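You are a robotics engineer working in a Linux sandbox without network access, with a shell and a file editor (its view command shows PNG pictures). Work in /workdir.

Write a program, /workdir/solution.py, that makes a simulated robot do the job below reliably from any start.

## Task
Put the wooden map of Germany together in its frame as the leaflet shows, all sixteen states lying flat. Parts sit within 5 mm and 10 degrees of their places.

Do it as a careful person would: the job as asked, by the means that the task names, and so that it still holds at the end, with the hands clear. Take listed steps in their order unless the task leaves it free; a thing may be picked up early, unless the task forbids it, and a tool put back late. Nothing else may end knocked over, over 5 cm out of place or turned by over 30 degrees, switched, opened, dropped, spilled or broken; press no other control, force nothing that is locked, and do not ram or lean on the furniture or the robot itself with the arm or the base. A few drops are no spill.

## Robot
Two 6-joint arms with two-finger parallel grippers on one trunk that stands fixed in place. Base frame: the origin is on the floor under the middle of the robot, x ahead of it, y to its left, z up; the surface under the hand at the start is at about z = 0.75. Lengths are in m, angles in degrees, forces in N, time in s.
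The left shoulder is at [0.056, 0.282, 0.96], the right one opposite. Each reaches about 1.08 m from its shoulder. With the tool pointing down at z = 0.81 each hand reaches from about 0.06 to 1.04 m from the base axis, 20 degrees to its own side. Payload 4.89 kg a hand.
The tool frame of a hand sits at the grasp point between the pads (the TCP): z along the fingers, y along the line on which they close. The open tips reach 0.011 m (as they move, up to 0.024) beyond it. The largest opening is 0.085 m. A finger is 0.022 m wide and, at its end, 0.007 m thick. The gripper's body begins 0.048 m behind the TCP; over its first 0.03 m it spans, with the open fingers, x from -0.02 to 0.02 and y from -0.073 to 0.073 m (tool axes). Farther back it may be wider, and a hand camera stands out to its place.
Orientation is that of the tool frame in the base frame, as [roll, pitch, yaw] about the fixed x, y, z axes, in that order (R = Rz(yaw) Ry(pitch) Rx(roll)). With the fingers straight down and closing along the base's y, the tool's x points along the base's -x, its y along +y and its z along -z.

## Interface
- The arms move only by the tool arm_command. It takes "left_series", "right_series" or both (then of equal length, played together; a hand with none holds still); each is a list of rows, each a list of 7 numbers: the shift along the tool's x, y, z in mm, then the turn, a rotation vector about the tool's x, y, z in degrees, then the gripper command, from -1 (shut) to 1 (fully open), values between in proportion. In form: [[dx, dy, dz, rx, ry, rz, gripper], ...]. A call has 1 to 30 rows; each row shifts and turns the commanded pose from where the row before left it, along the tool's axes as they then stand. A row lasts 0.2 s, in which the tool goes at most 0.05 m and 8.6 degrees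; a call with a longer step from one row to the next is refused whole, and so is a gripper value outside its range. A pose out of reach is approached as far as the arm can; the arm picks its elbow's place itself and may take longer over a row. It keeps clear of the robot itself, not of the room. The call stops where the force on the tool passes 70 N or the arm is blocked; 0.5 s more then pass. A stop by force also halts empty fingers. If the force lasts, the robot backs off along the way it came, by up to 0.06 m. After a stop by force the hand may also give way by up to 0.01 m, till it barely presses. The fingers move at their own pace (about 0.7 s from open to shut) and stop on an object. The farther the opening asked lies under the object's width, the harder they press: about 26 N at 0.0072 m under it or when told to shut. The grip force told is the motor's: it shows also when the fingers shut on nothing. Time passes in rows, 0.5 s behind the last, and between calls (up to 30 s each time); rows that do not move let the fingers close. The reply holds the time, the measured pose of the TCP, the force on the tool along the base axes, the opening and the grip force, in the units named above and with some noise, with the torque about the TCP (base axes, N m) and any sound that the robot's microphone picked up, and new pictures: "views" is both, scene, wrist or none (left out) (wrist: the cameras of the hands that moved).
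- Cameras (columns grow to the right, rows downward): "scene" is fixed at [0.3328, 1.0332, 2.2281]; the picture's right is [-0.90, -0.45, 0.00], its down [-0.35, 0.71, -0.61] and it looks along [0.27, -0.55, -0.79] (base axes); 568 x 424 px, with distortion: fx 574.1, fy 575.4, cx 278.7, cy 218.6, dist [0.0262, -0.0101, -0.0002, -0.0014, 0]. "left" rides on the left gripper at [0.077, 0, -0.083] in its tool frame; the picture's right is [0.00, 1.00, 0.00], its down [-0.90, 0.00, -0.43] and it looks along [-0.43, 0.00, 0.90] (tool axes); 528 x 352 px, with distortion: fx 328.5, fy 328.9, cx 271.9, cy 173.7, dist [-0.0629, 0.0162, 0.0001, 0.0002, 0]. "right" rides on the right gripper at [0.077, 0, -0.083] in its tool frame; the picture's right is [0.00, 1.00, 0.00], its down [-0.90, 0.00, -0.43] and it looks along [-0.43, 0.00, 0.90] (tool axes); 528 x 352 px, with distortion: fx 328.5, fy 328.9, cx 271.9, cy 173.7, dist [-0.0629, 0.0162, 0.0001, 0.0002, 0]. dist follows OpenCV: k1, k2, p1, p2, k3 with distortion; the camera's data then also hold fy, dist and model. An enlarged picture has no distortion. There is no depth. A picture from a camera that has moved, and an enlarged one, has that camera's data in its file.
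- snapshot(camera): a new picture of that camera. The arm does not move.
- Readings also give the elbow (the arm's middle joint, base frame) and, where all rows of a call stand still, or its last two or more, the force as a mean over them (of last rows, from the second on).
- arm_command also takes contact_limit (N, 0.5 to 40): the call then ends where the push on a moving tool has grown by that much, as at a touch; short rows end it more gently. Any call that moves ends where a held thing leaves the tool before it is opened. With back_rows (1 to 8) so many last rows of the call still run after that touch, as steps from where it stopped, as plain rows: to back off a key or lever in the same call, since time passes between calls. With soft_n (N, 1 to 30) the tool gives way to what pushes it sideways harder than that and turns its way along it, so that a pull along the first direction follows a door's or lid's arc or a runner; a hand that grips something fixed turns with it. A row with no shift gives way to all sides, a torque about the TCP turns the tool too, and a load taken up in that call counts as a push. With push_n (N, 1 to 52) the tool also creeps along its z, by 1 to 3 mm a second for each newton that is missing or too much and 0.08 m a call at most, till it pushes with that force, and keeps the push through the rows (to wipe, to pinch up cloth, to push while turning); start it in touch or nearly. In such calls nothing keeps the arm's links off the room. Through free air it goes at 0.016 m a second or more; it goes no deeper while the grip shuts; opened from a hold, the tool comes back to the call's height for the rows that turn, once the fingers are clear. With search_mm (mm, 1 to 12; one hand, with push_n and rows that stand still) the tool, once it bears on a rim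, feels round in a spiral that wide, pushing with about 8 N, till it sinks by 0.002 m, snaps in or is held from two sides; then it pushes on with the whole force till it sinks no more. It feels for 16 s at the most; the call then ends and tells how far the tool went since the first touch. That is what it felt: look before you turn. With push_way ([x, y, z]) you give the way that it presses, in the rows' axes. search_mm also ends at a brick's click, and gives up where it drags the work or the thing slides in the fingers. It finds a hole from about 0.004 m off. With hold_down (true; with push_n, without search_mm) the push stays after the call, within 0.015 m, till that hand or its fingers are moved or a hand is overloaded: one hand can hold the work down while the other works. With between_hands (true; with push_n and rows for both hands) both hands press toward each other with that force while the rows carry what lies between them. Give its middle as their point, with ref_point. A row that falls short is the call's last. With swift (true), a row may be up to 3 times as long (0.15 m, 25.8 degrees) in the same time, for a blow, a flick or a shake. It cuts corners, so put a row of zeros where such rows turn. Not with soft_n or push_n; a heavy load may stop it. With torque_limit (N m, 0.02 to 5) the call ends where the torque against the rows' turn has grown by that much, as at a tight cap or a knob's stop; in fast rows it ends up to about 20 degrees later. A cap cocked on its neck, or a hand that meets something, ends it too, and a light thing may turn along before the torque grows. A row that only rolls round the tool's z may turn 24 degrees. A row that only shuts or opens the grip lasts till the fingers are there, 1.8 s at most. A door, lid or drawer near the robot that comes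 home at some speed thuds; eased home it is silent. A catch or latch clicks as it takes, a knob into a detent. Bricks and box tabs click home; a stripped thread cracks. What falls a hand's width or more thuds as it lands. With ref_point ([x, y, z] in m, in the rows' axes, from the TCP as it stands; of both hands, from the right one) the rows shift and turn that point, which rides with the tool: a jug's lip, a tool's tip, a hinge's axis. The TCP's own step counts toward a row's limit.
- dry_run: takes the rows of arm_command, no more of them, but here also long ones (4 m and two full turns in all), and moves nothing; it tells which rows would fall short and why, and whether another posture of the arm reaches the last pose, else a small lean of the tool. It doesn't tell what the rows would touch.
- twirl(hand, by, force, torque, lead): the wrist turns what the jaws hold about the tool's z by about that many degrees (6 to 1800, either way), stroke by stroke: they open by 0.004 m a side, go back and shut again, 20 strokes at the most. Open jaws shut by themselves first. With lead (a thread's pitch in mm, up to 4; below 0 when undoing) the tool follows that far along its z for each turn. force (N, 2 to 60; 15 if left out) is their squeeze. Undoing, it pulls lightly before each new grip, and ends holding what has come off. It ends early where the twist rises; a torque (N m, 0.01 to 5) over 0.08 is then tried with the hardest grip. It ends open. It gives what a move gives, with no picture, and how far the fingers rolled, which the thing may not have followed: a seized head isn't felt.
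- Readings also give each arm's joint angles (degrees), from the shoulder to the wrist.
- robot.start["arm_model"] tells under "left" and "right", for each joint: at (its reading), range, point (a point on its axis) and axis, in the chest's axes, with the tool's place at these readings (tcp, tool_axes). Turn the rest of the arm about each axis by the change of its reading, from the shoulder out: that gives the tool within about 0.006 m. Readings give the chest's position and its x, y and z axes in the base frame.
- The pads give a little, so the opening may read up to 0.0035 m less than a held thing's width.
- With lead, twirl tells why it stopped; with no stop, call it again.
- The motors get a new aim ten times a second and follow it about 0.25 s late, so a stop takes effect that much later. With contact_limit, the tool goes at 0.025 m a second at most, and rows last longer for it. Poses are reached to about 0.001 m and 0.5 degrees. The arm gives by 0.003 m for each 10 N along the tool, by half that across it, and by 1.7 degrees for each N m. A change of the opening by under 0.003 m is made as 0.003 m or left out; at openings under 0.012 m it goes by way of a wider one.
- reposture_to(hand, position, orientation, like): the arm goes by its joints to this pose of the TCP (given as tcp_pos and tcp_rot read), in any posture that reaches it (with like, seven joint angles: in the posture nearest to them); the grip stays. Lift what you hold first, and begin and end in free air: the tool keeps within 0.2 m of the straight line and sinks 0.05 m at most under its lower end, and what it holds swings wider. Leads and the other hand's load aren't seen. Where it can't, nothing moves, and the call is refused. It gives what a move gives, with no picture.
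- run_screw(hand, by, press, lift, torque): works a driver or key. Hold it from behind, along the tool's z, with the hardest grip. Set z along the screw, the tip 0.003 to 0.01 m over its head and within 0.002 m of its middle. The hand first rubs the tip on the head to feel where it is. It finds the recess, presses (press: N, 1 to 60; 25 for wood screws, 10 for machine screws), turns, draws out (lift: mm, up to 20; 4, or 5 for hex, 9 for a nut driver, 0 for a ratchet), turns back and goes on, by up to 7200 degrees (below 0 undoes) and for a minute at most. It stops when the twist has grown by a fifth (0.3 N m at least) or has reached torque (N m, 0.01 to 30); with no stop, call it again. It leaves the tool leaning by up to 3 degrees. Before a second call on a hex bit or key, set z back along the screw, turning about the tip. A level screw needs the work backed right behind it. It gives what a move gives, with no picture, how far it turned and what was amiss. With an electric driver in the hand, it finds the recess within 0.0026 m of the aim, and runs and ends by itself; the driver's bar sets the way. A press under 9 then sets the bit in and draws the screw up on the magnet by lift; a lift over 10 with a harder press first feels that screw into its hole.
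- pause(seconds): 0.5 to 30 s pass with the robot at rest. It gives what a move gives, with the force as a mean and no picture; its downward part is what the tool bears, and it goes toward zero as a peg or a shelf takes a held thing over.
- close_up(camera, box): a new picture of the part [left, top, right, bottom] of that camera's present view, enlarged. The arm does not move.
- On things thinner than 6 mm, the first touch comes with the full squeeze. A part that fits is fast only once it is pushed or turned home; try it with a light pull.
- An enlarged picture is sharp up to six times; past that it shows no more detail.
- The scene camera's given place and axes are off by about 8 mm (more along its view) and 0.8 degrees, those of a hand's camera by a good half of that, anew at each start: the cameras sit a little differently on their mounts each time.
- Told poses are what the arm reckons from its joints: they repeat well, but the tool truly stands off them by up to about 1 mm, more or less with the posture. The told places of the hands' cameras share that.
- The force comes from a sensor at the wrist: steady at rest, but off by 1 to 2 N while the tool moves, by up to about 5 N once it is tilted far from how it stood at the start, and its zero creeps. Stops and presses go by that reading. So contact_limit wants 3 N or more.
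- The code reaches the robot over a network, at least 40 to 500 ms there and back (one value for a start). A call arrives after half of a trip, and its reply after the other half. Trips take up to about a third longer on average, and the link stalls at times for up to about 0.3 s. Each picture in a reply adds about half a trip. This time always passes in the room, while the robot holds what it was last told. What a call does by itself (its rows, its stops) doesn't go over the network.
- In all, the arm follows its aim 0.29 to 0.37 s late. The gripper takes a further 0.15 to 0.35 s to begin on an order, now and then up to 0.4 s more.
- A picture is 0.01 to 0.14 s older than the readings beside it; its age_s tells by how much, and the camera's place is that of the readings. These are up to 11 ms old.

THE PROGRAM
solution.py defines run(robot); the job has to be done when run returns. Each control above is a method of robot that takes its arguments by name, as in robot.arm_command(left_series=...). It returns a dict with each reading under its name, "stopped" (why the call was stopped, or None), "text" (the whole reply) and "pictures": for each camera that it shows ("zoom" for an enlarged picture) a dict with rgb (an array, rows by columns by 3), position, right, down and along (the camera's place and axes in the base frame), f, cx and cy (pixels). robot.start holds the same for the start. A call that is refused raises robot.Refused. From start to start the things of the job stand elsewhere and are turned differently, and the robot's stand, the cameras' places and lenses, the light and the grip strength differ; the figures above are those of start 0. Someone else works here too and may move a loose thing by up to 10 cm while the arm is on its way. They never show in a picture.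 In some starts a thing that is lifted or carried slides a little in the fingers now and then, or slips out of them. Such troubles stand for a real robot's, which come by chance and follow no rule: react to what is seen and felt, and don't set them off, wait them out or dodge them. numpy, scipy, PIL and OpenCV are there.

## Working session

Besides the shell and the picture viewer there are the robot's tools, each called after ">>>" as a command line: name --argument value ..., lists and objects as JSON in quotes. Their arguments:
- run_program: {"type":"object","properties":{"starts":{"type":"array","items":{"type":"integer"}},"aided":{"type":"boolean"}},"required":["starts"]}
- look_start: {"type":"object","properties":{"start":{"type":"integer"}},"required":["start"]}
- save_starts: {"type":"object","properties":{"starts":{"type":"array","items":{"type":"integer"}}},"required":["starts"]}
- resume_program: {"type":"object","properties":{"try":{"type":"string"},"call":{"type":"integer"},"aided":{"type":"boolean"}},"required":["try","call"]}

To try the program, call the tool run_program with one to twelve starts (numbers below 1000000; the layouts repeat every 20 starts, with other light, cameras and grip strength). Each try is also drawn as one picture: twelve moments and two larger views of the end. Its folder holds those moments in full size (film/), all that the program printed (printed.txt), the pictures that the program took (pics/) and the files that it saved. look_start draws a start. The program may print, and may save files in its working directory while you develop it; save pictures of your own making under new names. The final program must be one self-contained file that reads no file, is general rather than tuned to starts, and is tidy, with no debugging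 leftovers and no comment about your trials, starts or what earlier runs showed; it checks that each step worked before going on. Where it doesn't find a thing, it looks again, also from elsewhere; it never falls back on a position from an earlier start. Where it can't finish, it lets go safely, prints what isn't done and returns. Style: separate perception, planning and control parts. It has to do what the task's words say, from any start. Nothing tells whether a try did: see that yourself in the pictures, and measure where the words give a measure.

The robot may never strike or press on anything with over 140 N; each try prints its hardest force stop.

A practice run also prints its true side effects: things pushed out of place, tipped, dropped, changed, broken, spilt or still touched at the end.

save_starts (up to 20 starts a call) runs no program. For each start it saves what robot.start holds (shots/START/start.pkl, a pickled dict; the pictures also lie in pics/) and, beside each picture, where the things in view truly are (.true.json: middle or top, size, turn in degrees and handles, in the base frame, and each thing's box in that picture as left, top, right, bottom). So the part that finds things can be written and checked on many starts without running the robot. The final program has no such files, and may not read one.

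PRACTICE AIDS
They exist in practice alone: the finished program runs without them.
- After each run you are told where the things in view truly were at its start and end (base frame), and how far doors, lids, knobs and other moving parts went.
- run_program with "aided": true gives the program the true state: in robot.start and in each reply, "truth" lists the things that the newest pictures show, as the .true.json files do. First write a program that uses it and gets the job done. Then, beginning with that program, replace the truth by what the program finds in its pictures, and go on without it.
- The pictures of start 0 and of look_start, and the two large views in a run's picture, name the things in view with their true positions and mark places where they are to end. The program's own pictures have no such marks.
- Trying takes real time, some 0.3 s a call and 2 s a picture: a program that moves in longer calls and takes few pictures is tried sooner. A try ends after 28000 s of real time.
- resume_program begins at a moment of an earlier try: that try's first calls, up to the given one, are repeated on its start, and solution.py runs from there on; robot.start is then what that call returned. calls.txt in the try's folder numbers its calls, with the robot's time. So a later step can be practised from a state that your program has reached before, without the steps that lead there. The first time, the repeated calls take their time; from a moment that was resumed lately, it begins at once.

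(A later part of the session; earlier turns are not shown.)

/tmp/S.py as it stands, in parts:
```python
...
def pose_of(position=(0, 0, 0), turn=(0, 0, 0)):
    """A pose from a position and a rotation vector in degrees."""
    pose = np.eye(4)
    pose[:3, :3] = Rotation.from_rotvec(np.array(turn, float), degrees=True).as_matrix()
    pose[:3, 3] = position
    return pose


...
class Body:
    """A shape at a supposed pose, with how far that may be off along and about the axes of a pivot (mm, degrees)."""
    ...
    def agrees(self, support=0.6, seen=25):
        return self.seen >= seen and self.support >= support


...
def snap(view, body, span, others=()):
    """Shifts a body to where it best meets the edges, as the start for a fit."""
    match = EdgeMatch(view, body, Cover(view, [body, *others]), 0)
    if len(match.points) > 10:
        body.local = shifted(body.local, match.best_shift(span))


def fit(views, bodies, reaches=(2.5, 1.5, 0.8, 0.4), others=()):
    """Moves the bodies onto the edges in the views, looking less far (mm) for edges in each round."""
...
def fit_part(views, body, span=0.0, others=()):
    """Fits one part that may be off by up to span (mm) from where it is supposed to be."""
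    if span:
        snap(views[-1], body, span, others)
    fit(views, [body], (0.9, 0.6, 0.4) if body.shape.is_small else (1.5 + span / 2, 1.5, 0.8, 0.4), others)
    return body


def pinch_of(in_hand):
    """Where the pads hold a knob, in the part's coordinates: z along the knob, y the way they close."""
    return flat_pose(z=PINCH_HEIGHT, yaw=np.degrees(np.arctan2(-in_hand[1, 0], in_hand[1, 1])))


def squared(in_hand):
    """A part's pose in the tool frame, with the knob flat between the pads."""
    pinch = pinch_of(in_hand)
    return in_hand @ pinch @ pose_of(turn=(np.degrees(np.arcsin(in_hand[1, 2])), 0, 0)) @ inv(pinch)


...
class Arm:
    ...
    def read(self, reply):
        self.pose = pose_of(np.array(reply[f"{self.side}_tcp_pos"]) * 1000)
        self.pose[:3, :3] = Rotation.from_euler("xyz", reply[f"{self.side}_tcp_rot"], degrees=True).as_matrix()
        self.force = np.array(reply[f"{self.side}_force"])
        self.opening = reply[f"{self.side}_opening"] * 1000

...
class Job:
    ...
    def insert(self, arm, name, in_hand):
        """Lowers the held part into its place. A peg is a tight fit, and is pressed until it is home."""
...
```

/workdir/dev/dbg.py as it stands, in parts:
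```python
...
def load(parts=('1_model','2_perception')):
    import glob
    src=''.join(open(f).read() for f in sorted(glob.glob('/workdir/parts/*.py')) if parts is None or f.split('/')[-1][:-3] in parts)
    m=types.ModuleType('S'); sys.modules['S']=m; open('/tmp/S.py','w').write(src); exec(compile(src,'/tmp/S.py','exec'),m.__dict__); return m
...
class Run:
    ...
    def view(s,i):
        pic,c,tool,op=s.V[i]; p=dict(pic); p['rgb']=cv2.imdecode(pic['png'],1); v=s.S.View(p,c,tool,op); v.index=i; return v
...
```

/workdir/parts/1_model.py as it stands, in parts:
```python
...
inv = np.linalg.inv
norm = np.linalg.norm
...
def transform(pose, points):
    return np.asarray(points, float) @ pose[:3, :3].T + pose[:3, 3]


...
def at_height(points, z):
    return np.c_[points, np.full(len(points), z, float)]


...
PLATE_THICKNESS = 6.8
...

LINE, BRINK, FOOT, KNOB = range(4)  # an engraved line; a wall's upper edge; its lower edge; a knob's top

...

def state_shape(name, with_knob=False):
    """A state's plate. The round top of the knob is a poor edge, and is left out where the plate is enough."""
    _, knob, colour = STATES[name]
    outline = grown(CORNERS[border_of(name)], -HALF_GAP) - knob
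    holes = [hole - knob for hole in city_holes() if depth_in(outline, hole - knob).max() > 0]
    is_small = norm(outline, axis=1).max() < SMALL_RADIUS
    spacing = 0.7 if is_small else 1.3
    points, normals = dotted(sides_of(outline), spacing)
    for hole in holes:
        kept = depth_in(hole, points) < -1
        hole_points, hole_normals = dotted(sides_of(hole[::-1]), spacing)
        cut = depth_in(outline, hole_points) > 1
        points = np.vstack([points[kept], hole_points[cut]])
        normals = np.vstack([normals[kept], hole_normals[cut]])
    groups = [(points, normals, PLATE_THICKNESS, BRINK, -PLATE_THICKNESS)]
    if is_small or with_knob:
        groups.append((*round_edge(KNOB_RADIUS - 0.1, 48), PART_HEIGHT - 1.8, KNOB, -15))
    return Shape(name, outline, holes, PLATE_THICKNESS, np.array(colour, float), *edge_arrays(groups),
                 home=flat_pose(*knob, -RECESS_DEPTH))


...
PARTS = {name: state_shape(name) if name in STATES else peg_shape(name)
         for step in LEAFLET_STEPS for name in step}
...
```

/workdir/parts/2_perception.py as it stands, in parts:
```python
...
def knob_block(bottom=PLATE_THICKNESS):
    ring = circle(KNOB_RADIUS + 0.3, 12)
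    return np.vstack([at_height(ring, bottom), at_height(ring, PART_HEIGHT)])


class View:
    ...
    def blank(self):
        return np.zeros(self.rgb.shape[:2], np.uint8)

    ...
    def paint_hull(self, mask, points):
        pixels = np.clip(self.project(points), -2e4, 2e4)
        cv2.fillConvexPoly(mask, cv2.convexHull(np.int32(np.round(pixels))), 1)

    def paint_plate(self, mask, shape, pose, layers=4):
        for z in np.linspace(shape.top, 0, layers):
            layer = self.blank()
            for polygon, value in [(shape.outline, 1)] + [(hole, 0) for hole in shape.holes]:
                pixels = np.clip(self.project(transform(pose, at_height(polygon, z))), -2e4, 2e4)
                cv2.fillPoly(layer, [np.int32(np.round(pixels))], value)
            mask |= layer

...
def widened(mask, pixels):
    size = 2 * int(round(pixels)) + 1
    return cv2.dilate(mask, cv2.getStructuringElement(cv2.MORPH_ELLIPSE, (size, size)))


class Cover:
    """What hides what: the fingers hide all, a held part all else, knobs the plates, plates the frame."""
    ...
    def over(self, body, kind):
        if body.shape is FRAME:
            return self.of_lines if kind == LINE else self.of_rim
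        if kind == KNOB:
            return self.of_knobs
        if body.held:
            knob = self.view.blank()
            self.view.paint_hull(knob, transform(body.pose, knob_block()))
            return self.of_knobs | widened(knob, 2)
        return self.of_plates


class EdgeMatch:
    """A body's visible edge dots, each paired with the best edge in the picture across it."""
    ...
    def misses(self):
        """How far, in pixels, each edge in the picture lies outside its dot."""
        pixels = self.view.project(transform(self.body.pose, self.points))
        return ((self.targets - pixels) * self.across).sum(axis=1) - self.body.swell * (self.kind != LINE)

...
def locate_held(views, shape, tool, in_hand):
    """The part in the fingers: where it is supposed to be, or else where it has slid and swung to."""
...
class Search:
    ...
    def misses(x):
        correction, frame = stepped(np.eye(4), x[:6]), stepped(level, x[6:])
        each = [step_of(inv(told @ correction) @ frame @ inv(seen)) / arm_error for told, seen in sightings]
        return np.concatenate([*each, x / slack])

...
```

View /workdir/v/a.png

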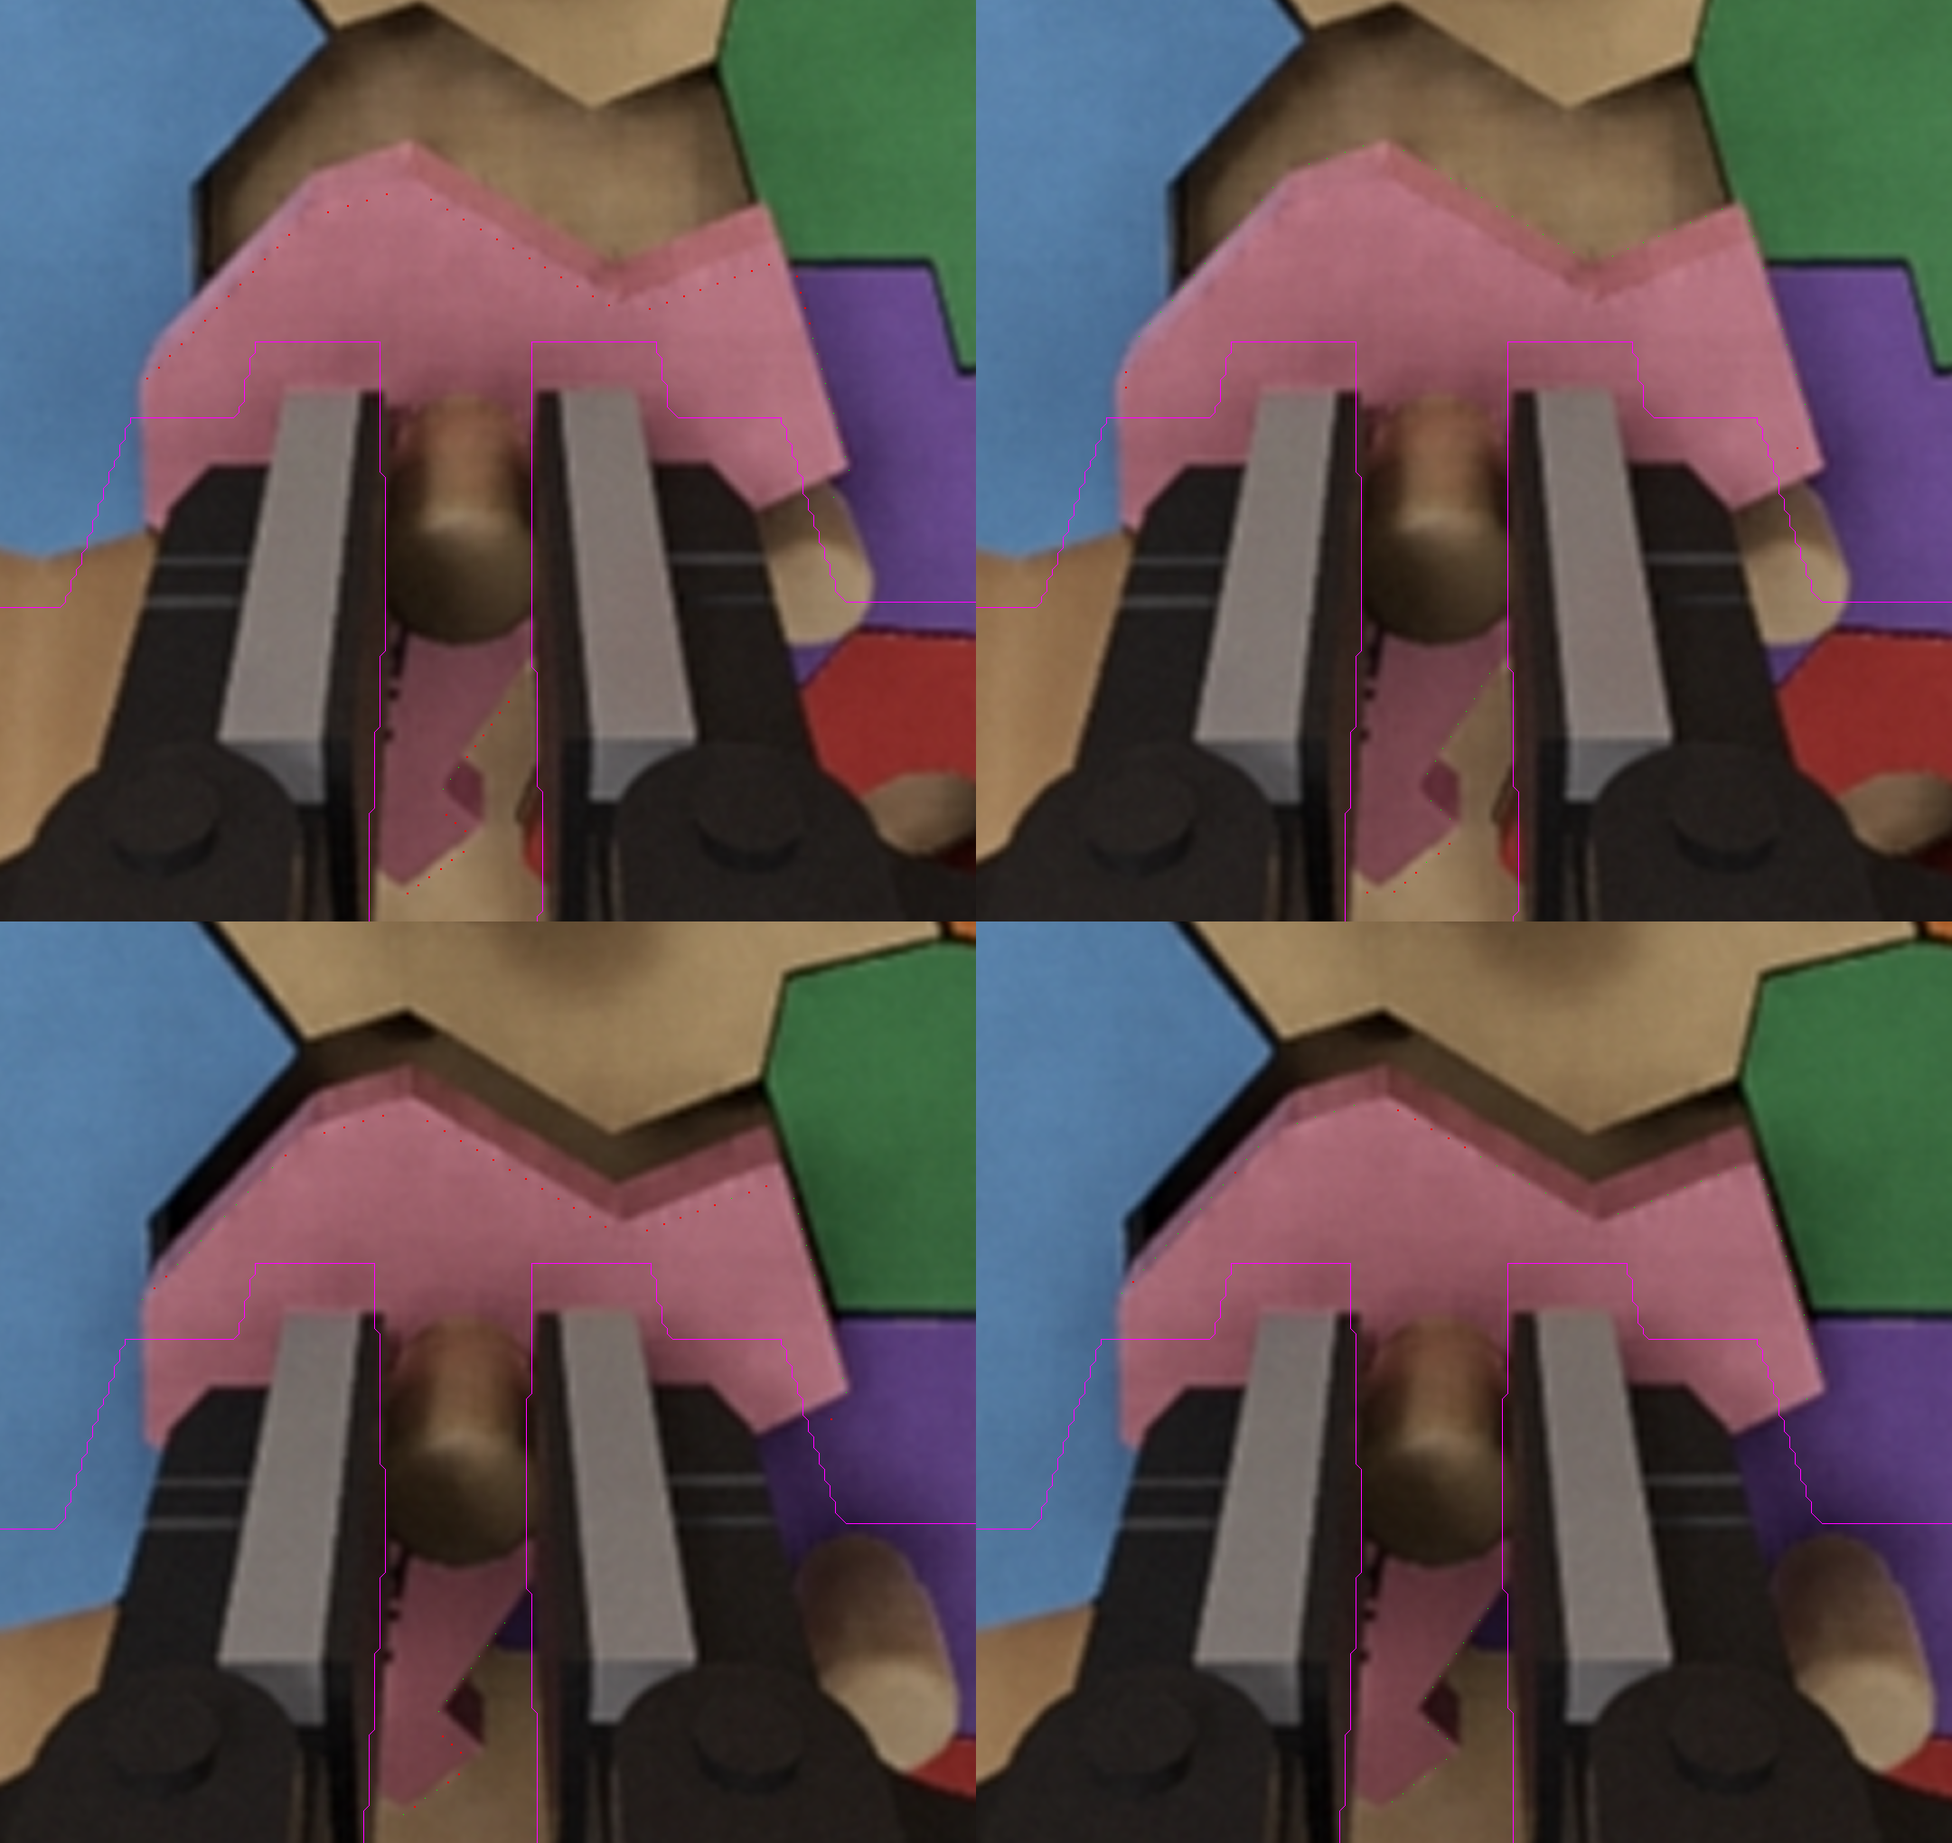

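```bash
cd /workdir && rm -rf parts_v10 && cp -r parts parts_v10 && python3 - <<'EOF'
import re
p='parts/1_model.py'; s=open(p).read()
s=s.replace('''def state_shape(name, with_knob=False):
    """A state's plate. The round top of the knob is a poor edge, and is left out where the plate is enough."""''','''def state_shape(name, with_knob=False, with_foot=False):
    """A state's plate. The round top of the knob is a poor edge, and is left out where the plate is enough."""''')
s=s.replace('''    if is_small or with_knob:
''','''    if with_foot:
        groups.append((points, normals, FOOT_Z, FOOT, PLATE_THICKNESS))
    if is_small or with_knob:
''')
s=s.replace('LINE, BRINK, FOOT, KNOB =','FOOT_Z = 0.2\nLINE, BRINK, FOOT, KNOB =')
open(p,'w').write(s)
p='parts/2_perception.py'; s=open(p).read()
s=s.replace('''        if body.held:
            knob = self.view.blank()
            self.view.paint_hull(knob, transform(body.pose, knob_block()))
            return self.of_knobs | widened(knob, 2)
        return self.of_plates
''','''        own = self.view.blank()
        self.view.paint_hull(own, transform(body.pose, knob_block()))
        if kind == FOOT:
            self.view.paint_plate(own, body.shape, body.pose, layers=1)
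        return (self.of_knobs if body.held else self.of_plates) | widened(own, 2)
''')
open(p,'w').write(s)
EOF
cat > t20.py <<'EOF'
import sys,time,glob; sys.path.insert(0,'dev')
from dbg import *
S=load(None); r=lambda x,n=1: np.round(x,n).tolist()
var={'plain':S.PARTS,'foot':{n:S.state_shape(n,with_foot=True) for n in S.STATES},'both':{n:S.state_shape(n,True,True) for n in S.STATES}}
res={k:[] for k in var}; foot=[]
for run in (201,204,205,207,208,209,211,212):
    R=Run(S,f'012_start{run}'); prev=None
    for k,e in enumerate(R.L):
        if e['ctx']=='lying': prev=None; ih0=None
        if e['ctx']!='held': continue
        n=e['bodies'][0]['name']
        if n not in S.STATES: continue
        vs=[R.view(i) for i in e['views']]; tool,ih=e['extra']
        if ih0 is None: ih0=ih; cur={v:ih for v in var}; first=True
        for v in var:
            b=S.locate_held(vs,var[v][n],tool,cur[v]); new=S.inv(tool)@b.pose
            d=S.transform(new,S.at_height(S.PARTS[n].outline,0))-S.transform(cur[v],S.at_height(S.PARTS[n].outline,0))
            res[v].append((run,k,n,first,b.support,b.seen,np.linalg.norm(d[:,:2],axis=1).max(),np.abs(d[:,2]).max()))
            cur[v]=new
            if v=='foot':
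                m=S.EdgeMatch(vs[-1],b,S.Cover(vs[-1],[b]),0.6); f=(m.kind==S.FOOT)&(m.weights>0.1); g=(m.kind==S.BRINK)&(m.weights>0.1)&(m.wall>3)
                if f.sum()>5 and g.sum()>5: foot.append((np.median(m.misses()[f])/m.scale,np.median(m.misses()[g])/m.scale,np.median(-m.wall[f])/m.scale))
        first=False
pickle.dump(res,open('/tmp/res.pkl','wb'))
for v in var:
    for first in (True,False):
        a=np.array([x[4:] for x in res[v] if x[3]==first])
        print(v,first,len(a),'sup',r(np.percentile(a[:,0],[1,10,50]),2),'xy',r(np.percentile(a[:,2],[50,90,97,100]),2),'z',r(np.percentile(a[:,3],[50,90,97,100]),2))
print('foot miss',np.percentile(foot,[10,50,90],axis=0).round(2))
for x in zip(*res.values()):
    if max(y[6] for y in x)>(1.2 if x[0][3] else 0.7): print(x[0][:4],[r(y[4:],2) for y in x])
EOF
time python3 t20.py
```

```text
plain True 115 sup [0.72, 0.84, 0.91] xy [0.71, 1.62, 2.41, 5.5] z [0.31, 0.79, 4.3, 9.64]
plain False 149 sup [0.57, 0.8, 0.94] xy [0.39, 1.99, 8.79, 15.48] z [0.3, 3.61, 10.36, 22.5]
foot True 115 sup [0.74, 0.84, 0.93] xy [0.71, 1.6, 2.54, 5.17] z [0.37, 0.87, 2.82, 5.46]
foot False 149 sup [0.32, 0.83, 0.94] xy [0.41, 1.83, 4.23, 15.47] z [0.33, 3.31, 8.64, 22.02]
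both True 115 sup [0.21, 0.76, 0.92] xy [0.72, 1.58, 2.72, 5.27] z [0.35, 0.86, 2.84, 6.16]
both False 149 sup [0.2, 0.6, 0.92] xy [0.41, 1.32, 3.55, 14.21] z [0.31, 3.11, 6.26, 22.03]
foot miss [[-0.1   0.01  1.98]
 [-0.05  0.03  2.52]
 [-0.01  0.09  3.49]]
(201, 30, 'Lower Saxony', True) [[0.93, 222.0, 1.32, 0.15], [0.9, 297.0, 1.3, 0.16], [0.89, 308.0, 1.3, 0.16]]
(201, 60, 'Baden-Wuerttemberg', False) [[0.86, 140.0, 0.73, 0.53], [0.87, 167.0, 0.75, 0.54], [0.88, 177.0, 0.79, 0.55]]
(201, 72, 'Rhineland-Palatinate', True) [[0.72, 103.0, 1.36, 0.22], [0.81, 155.0, 1.34, 0.19], [0.81, 165.0, 1.33, 0.18]]
(205, 17, 'Saxony-Anhalt', False) [[0.96, 114.0, 0.25, 0.39], [0.93, 180.0, 0.34, 0.31], [0.62, 186.0, 2.64, 12.22]]
(205, 22, 'Brandenburg', True) [[0.87, 170.0, 1.6, 2.91], [0.87, 190.0, 1.62, 2.89], [0.5, 200.0, 1.62, 2.91]]
(205, 36, 'Mecklenburg', True) [[0.95, 132.0, 5.5, 5.22], [0.66, 192.0, 5.17, 4.41], [0.92, 202.0, 5.27, 5.14]]
(205, 38, 'Mecklenburg', False) [[1.0, 131.0, 0.38, 0.2], [0.99, 191.0, 0.92, 1.31], [0.99, 201.0, 0.25, 0.3]]
(205, 60, 'Bavaria', True) [[0.91, 238.0, 1.21, 0.13], [0.93, 310.0, 1.18, 0.23], [0.93, 319.0, 1.16, 0.27]]
(205, 81, 'Rhineland-Palatinate', True) [[0.72, 105.0, 2.68, 5.46], [0.83, 113.0, 1.54, 0.89], [0.85, 123.0, 1.42, 1.06]]
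(205, 83, 'Rhineland-Palatinate', False) [[0.91, 91.0, 2.96, 3.92], [0.88, 139.0, 0.95, 2.81], [0.91, 148.0, 0.94, 2.79]]
(205, 85, 'Rhineland-Palatinate', False) [[0.87, 91.0, 0.42, 3.25], [0.87, 142.0, 0.78, 4.2], [0.89, 153.0, 0.85, 4.36]]
(205, 97, 'Rhineland-Palatinate', False) [[0.96, 94.0, 7.08, 5.4], [0.31, 155.0, 1.11, 1.87], [0.38, 165.0, 0.94, 0.56]]
(205, 108, 'Hesse', False) [[0.95, 97.0, 9.38, 22.5], [0.96, 159.0, 9.06, 22.02], [0.91, 169.0, 8.91, 22.03]]
(205, 110, 'Hesse', False) [[0.92, 114.0, 15.48, 19.03], [0.85, 185.0, 15.47, 18.89], [0.38, 168.0, 0.5, 0.79]]
(205, 112, 'Hesse', False) [[0.65, 136.0, 13.76, 6.27], [0.33, 185.0, 0.76, 0.38], [0.31, 161.0, 0.55, 0.1]]
(205, 117, 'Hesse', False) [[0.78, 101.0, 1.9, 2.68], [0.83, 149.0, 1.82, 2.78], [0.87, 159.0, 1.31, 2.46]]
(205, 119, 'Hesse', False) [[0.79, 100.0, 2.71, 0.3], [0.83, 152.0, 4.18, 2.86], [0.83, 160.0, 3.83, 2.11]]
(205, 121, 'Hesse', False) [[0.83, 101.0, 2.53, 1.32], [0.88, 152.0, 2.42, 0.77], [0.89, 160.0, 2.56, 0.81]]
(205, 123, 'Hesse', False) [[0.89, 99.0, 1.57, 0.65], [0.88, 147.0, 1.28, 0.43], [0.89, 159.0, 1.25, 0.3]]
(205, 129, 'Hesse', False) [[0.91, 106.0, 1.91, 4.04], [0.89, 160.0, 1.94, 3.88], [0.91, 170.0, 1.98, 4.04]]
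(205, 131, 'Hesse', False) [[0.9, 106.0, 1.34, 2.56], [0.9, 160.0, 1.36, 2.74], [0.91, 171.0, 1.36, 2.75]]
(205, 133, 'Hesse', False) [[0.89, 107.0, 3.07, 3.15], [0.88, 167.0, 3.1, 3.42], [0.88, 177.0, 3.1, 3.44]]
(205, 135, 'Hesse', False) [[0.83, 108.0, 4.35, 3.82], [0.87, 167.0, 4.26, 3.85], [0.85, 175.0, 4.42, 3.72]]
(205, 139, 'Hesse', True) [[0.98, 99.0, 3.18, 0.4], [0.97, 123.0, 3.19, 0.41], [0.97, 133.0, 3.18, 0.41]]
(205, 141, 'Hesse', False) [[0.9, 99.0, 0.95, 3.45], [0.92, 134.0, 0.94, 3.49], [0.92, 144.0, 0.97, 3.56]]
(205, 143, 'Hesse', False) [[0.87, 95.0, 1.28, 3.55], [0.91, 130.0, 1.2, 3.39], [0.88, 139.0, 1.03, 3.15]]
(205, 153, 'Hesse', False) [[0.73, 104.0, 0.98, 0.92], [0.84, 150.0, 0.84, 0.9], [0.83, 166.0, 0.69, 1.28]]
(205, 155, 'Hesse', False) [[0.79, 106.0, 2.14, 0.77], [0.83, 155.0, 2.75, 2.42], [0.83, 164.0, 2.9, 2.94]]
(205, 179, 'Hesse', False) [[0.97, 107.0, 1.18, 3.11], [0.95, 165.0, 1.27, 3.3], [0.95, 175.0, 1.28, 3.36]]
(205, 181, 'Hesse', False) [[0.95, 107.0, 1.95, 5.32], [0.95, 164.0, 1.88, 5.29], [0.95, 175.0, 1.9, 5.38]]
(205, 185, 'Hesse', False) [[0.91, 107.0, 3.65, 5.79], [0.85, 165.0, 3.84, 6.13], [0.85, 174.0, 3.94, 6.2]]
(205, 191, 'Hesse', False) [[0.88, 97.0, 0.81, 3.31], [0.9, 131.0, 0.76, 3.22], [0.89, 141.0, 0.69, 3.1]]
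(205, 193, 'Hesse', False) [[0.9, 90.0, 1.04, 4.47], [0.93, 129.0, 1.3, 4.85], [0.93, 135.0, 1.3, 4.87]]
(205, 197, 'Hesse', False) [[0.98, 92.0, 3.54, 8.23], [0.99, 132.0, 3.37, 7.86], [0.97, 141.0, 3.2, 7.81]]
(205, 201, 'Hesse', True) [[0.92, 104.0, 4.98, 3.03], [0.92, 167.0, 4.79, 2.72], [0.93, 176.0, 4.75, 2.7]]
(205, 203, 'Hesse', False) [[0.83, 103.0, 0.86, 1.08], [0.87, 165.0, 0.78, 1.32], [0.85, 174.0, 1.04, 1.11]]
(205, 205, 'Hesse', False) [[0.75, 101.0, 1.21, 0.43], [0.81, 161.0, 0.81, 1.8], [0.77, 172.0, 1.11, 0.93]]
(205, 207, 'Hesse', False) [[0.49, 103.0, 1.02, 0.65], [0.57, 162.0, 2.47, 1.0], [0.53, 175.0, 2.21, 1.24]]
(205, 209, 'Hesse', False) [[0.54, 100.0, 1.63, 0.54], [0.61, 166.0, 3.4, 9.26], [0.48, 174.0, 1.04, 0.66]]
(205, 216, 'Hesse', True) [[0.8, 111.0, 1.15, 2.59], [0.96, 161.0, 2.62, 5.46], [0.98, 169.0, 2.98, 6.16]]
(205, 218, 'Hesse', False) [[0.61, 111.0, 8.04, 12.34], [0.3, 151.0, 0.74, 0.31], [0.42, 155.0, 1.35, 0.89]]
(205, 220, 'Hesse', False) [[0.72, 124.0, 9.45, 12.03], [0.79, 184.0, 12.83, 19.84], [0.8, 189.0, 14.21, 21.87]]
(205, 222, 'Hesse', False) [[0.6, 146.0, 12.0, 12.05], [0.98, 209.0, 11.22, 13.66], [0.42, 187.0, 1.15, 1.05]]
(205, 279, 'Schleswig-Holstein', True) [[0.97, 69.0, 1.0, 0.62], [0.96, 112.0, 1.35, 0.42], [0.92, 121.0, 1.23, 0.57]]
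(207, 22, 'Brandenburg', True) [[0.86, 170.0, 1.86, 0.85], [0.85, 191.0, 1.88, 0.81], [0.53, 200.0, 1.88, 0.83]]
(207, 29, 'Lower Saxony', True) [[0.84, 245.0, 1.16, 0.5], [0.82, 321.0, 1.21, 0.67], [0.82, 332.0, 1.22, 0.67]]
(207, 43, 'Schleswig-Holstein', True) [[0.89, 76.0, 1.51, 0.28], [0.82, 103.0, 1.27, 0.53], [0.81, 112.0, 1.46, 0.24]]
(207, 50, 'Bavaria', True) [[0.85, 231.0, 1.32, 0.81], [0.85, 288.0, 1.37, 0.89], [0.84, 298.0, 1.37, 0.98]]
(207, 57, 'Baden-Wuerttemberg', True) [[0.84, 140.0, 1.91, 0.73], [0.86, 167.0, 1.87, 0.75], [0.85, 176.0, 1.86, 0.71]]
(207, 71, 'Rhineland-Palatinate', True) [[0.88, 101.0, 1.54, 0.57], [0.86, 154.0, 1.61, 0.44], [0.87, 164.0, 1.6, 0.49]]
(208, 17, 'Saxony-Anhalt', False) [[0.94, 95.0, 0.68, 0.32], [0.95, 137.0, 0.79, 0.7], [0.95, 149.0, 0.76, 0.64]]
(208, 50, 'Bavaria', True) [[0.94, 237.0, 1.49, 0.2], [0.94, 312.0, 1.48, 0.27], [0.93, 323.0, 1.46, 0.31]]
(208, 57, 'Baden-Wuerttemberg', True) [[0.86, 139.0, 1.63, 0.2], [0.88, 180.0, 1.58, 0.27], [0.88, 189.0, 1.55, 0.31]]
(208, 71, 'Rhineland-Palatinate', True) [[0.91, 102.0, 1.26, 0.15], [0.94, 155.0, 1.27, 0.2], [0.95, 165.0, 1.29, 0.21]]
(209, 57, 'Baden-Wuerttemberg', True) [[0.78, 141.0, 1.17, 0.41], [0.81, 168.0, 1.18, 0.38], [0.82, 183.0, 1.22, 0.31]]
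(209, 94, 'Saxony', False) [[0.98, 103.0, 0.9, 0.53], [0.97, 152.0, 0.89, 0.63], [0.97, 162.0, 0.89, 0.64]]
(211, 19, 'Brandenburg', True) [[0.91, 119.0, 2.05, 0.28], [0.93, 197.0, 2.42, 0.49], [0.38, 208.0, 2.36, 0.35]]
(211, 26, 'Lower Saxony', True) [[0.88, 238.0, 1.74, 0.3], [0.89, 333.0, 1.8, 0.42], [0.4, 343.0, 1.81, 0.42]]
(211, 40, 'Schleswig-Holstein', True) [[0.91, 79.0, 2.04, 2.96], [0.94, 124.0, 2.16, 3.2], [0.83, 133.0, 2.16, 2.74]]
(211, 47, 'Bavaria', True) [[0.89, 238.0, 1.35, 0.19], [0.86, 307.0, 1.32, 0.13], [0.87, 312.0, 1.33, 0.15]]
(211, 54, 'Baden-Wuerttemberg', True) [[0.82, 141.0, 1.34, 0.12], [0.85, 181.0, 1.37, 0.14], [0.86, 191.0, 1.45, 0.24]]
(211, 75, 'Hesse', True) [[0.84, 106.0, 1.67, 0.26], [0.88, 155.0, 1.74, 0.3], [0.88, 163.0, 1.81, 0.33]]
(211, 82, 'Thuringia', True) [[0.86, 73.0, 1.66, 9.64], [0.94, 107.0, 0.78, 2.4], [0.95, 118.0, 0.79, 2.96]]
(211, 86, 'Thuringia', False) [[0.85, 71.0, 0.36, 0.13], [0.87, 108.0, 0.74, 1.14], [0.89, 117.0, 0.76, 1.24]]
(212, 40, 'Mecklenburg', False) [[1.0, 127.0, 0.64, 0.12], [0.99, 188.0, 0.7, 0.19], [0.99, 199.0, 0.71, 0.21]]
(212, 45, 'Schleswig-Holstein', True) [[0.91, 70.0, 1.32, 0.36], [0.97, 115.0, 1.29, 0.54], [0.9, 125.0, 1.47, 0.58]]
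(212, 47, 'Schleswig-Holstein', False) [[0.96, 73.0, 0.58, 0.12], [0.97, 118.0, 0.55, 0.11], [0.6, 139.0, 1.24, 6.31]]
(212, 52, 'Bavaria', True) [[0.91, 239.0, 1.48, 0.25], [0.9, 315.0, 1.52, 0.29], [0.91, 325.0, 1.54, 0.32]]
real	1m10.067s
user	1m10.245s
sys	0m0.376s
```

```bash
cd /workdir && cat > t21.py <<'EOF'
import sys,time,glob; sys.path.insert(0,'dev')
from dbg import *
from itertools import product
S=load(None); r=lambda x,n=1: np.round(x,n).tolist()
F={n:S.state_shape(n,with_foot=True) for n in S.STATES}
def held(views,n,tool,in_hand,mode):
    shape=F[n]
    slack = np.array((0.7, 0.7, 0.3, 0.3, 0.7, 3) if shape.is_small else (1.5, 1.0, 1, 0.3, 2, 3))
    supposed, pinch = tool @ S.squared(in_hand), S.pinch_of(in_hand)
    def one(pose,slack,span):
        b=S.Body(shape,pose,slack,pinch,held=True)
        if mode=='two':
            b.local=S.fit_part(views,S.Body(S.PARTS[n],pose,slack,pinch,held=True),span).local
            S.fit(views,[b],(1.0,0.6,0.4))
        elif mode=='narrow':
            S.snap(views[-1],b,max(span,2)); S.fit(views,[b],(1.2,1.0,0.6,0.4))
        elif mode=='mid':
            S.snap(views[-1],b,max(span,2)+1); S.fit(views,[b],(1.8,1.2,1.0,0.6,0.4))
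        return b
    best=one(supposed,slack,0)
    if best.agrees(support=0.8): return best
    expected, merit = max(best.seen, 1), best.support
    for slide, swing in product((0, 2.5, 5, 8), (0, -7, 7, -15, 15, -25, 25)):
        moved = supposed @ pinch @ S.pose_of((0, 0, -slide), (0, swing, 0)) @ S.inv(pinch)
        body = one(moved, slack * (2, 1, 2, 1, 2, 2),3)
        rival = body.support * min(1.0, body.seen / expected) - 0.05 - 0.02 * S.norm((body.pose - moved)[:3, 3])
        if body.agrees() and rival > merit: best, merit = body, rival
    return best
var=sys.argv[1:]
res={k:[] for k in var}
for run in (201,204,205,207,208,209,211,212):
    R=Run(S,f'012_start{run}'); prev=None
    for k,e in enumerate(R.L):
        if e['ctx']=='lying': prev=None; ih0=None
        if e['ctx']!='held': continue
        n=e['bodies'][0]['name']
        if n not in S.STATES: continue
        vs=[R.view(i) for i in e['views']]; tool,ih=e['extra']
        if ih0 is None: ih0=ih; cur={v:ih for v in var}; first=True
        for v in var:
            b=held(vs,n,tool,cur[v],v); new=S.inv(tool)@b.pose
            d=S.transform(new,S.at_height(S.PARTS[n].outline,0))-S.transform(cur[v],S.at_height(S.PARTS[n].outline,0))
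            res[v].append((run,k,n,first,b.support,b.seen,np.linalg.norm(d[:,:2],axis=1).max(),np.abs(d[:,2]).max()))
            cur[v]=new
        first=False
for v in var:
    for first in (True,False):
        a=np.array([x[4:] for x in res[v] if x[3]==first]); g=np.array([x[4:] for x in res[v] if x[3]==first and x[0]!=205])
        print(v,first,len(a),'sup',r(np.percentile(a[:,0],[0,3,10,50]),2),'xy',r(np.percentile(g[:,2],[50,90,97,100]),2),'z',r(np.percentile(g[:,3],[50,90,97,100]),2))
for x in zip(*res.values()):
    if min(y[4] for y in x)<0.78 or (x[0][0]==211 and x[0][2]=='Thuringia'): print(x[0][:4],[r(y[4:],2) for y in x])
EOF
time python3 t21.py two narrow mid
```

```text
two True 115 sup [0.62, 0.81, 0.84, 0.93] xy [0.62, 1.47, 1.87, 2.41] z [0.33, 0.83, 1.43, 6.22]
two False 149 sup [0.28, 0.78, 0.83, 0.94] xy [0.31, 0.6, 0.73, 0.88] z [0.21, 0.52, 0.8, 5.62]
narrow True 115 sup [0.33, 0.81, 0.84, 0.93] xy [0.62, 1.47, 1.87, 2.41] z [0.34, 0.8, 1.08, 3.2]
narrow False 149 sup [0.27, 0.51, 0.81, 0.94] xy [0.32, 0.6, 0.74, 0.88] z [0.22, 0.51, 0.69, 1.19]
mid True 115 sup [0.55, 0.81, 0.84, 0.92] xy [0.62, 1.47, 1.87, 2.41] z [0.34, 0.8, 1.08, 3.2]
mid False 149 sup [0.35, 0.61, 0.81, 0.94] xy [0.32, 0.6, 0.74, 0.88] z [0.22, 0.51, 0.7, 1.2]
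(205, 36, 'Mecklenburg', True) [[0.94, 192.0, 5.42, 5.15], [0.33, 189.0, 2.22, 1.77], [0.55, 192.0, 4.38, 1.62]]
(205, 38, 'Mecklenburg', False) [[0.98, 191.0, 0.4, 0.34], [0.41, 193.0, 1.72, 2.1], [0.93, 191.0, 3.67, 4.58]]
(205, 67, 'Baden-Wuerttemberg', True) [[0.73, 167.0, 0.81, 0.42], [0.74, 167.0, 0.81, 0.42], [0.74, 167.0, 0.81, 0.42]]
(205, 97, 'Rhineland-Palatinate', False) [[0.9, 147.0, 6.88, 5.14], [0.52, 156.0, 3.29, 0.81], [0.49, 156.0, 3.5, 0.59]]
(205, 112, 'Hesse', False) [[0.38, 181.0, 0.75, 0.55], [0.36, 184.0, 1.29, 0.62], [0.38, 186.0, 1.12, 0.62]]
(205, 159, 'Hesse', False) [[0.79, 151.0, 0.53, 1.8], [0.74, 153.0, 0.42, 1.51], [0.75, 153.0, 0.42, 1.5]]
(205, 207, 'Hesse', False) [[0.52, 162.0, 2.31, 0.82], [0.51, 167.0, 1.65, 1.67], [0.51, 166.0, 1.63, 1.65]]
(205, 209, 'Hesse', False) [[0.45, 162.0, 0.7, 0.75], [0.42, 168.0, 0.44, 0.47], [0.43, 168.0, 0.38, 0.55]]
(205, 218, 'Hesse', False) [[0.28, 151.0, 0.75, 0.21], [0.27, 152.0, 0.94, 0.36], [0.35, 153.0, 2.41, 0.32]]
(209, 85, 'Thuringia', True) [[0.62, 104.0, 0.8, 6.22], [0.79, 99.0, 0.94, 0.51], [0.79, 99.0, 0.94, 0.52]]
(211, 82, 'Thuringia', True) [[0.93, 107.0, 0.78, 2.37], [0.94, 107.0, 0.78, 2.37], [0.94, 107.0, 0.78, 2.37]]
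(211, 84, 'Thuringia', False) [[0.98, 107.0, 0.61, 0.91], [0.98, 107.0, 0.61, 0.91], [0.98, 107.0, 0.61, 0.91]]
(211, 86, 'Thuringia', False) [[0.87, 108.0, 0.73, 1.09], [0.87, 108.0, 0.75, 1.19], [0.87, 108.0, 0.75, 1.2]]
(211, 88, 'Thuringia', False) [[0.84, 108.0, 0.25, 0.38], [0.83, 108.0, 0.24, 0.33], [0.83, 108.0, 0.24, 0.32]]
(211, 90, 'Thuringia', False) [[0.81, 108.0, 0.33, 0.16], [0.81, 108.0, 0.32, 0.22], [0.81, 108.0, 0.32, 0.22]]
(211, 94, 'Thuringia', True) [[0.89, 100.0, 0.39, 0.38], [0.89, 100.0, 0.39, 0.38], [0.89, 100.0, 0.39, 0.38]]
(211, 96, 'Thuringia', False) [[0.98, 101.0, 0.07, 0.45], [0.98, 101.0, 0.07, 0.45], [0.98, 101.0, 0.07, 0.45]]
(211, 98, 'Thuringia', False) [[0.97, 99.0, 0.6, 0.79], [0.97, 99.0, 0.6, 0.79], [0.97, 99.0, 0.6, 0.79]]
(211, 100, 'Thuringia', False) [[0.96, 99.0, 0.2, 0.08], [0.96, 99.0, 0.2, 0.08], [0.96, 99.0, 0.2, 0.08]]
(211, 102, 'Thuringia', False) [[0.96, 102.0, 0.54, 0.25], [0.96, 102.0, 0.54, 0.25], [0.96, 102.0, 0.54, 0.25]]
real	0m58.940s
user	0m59.273s
sys	0m0.340s
```

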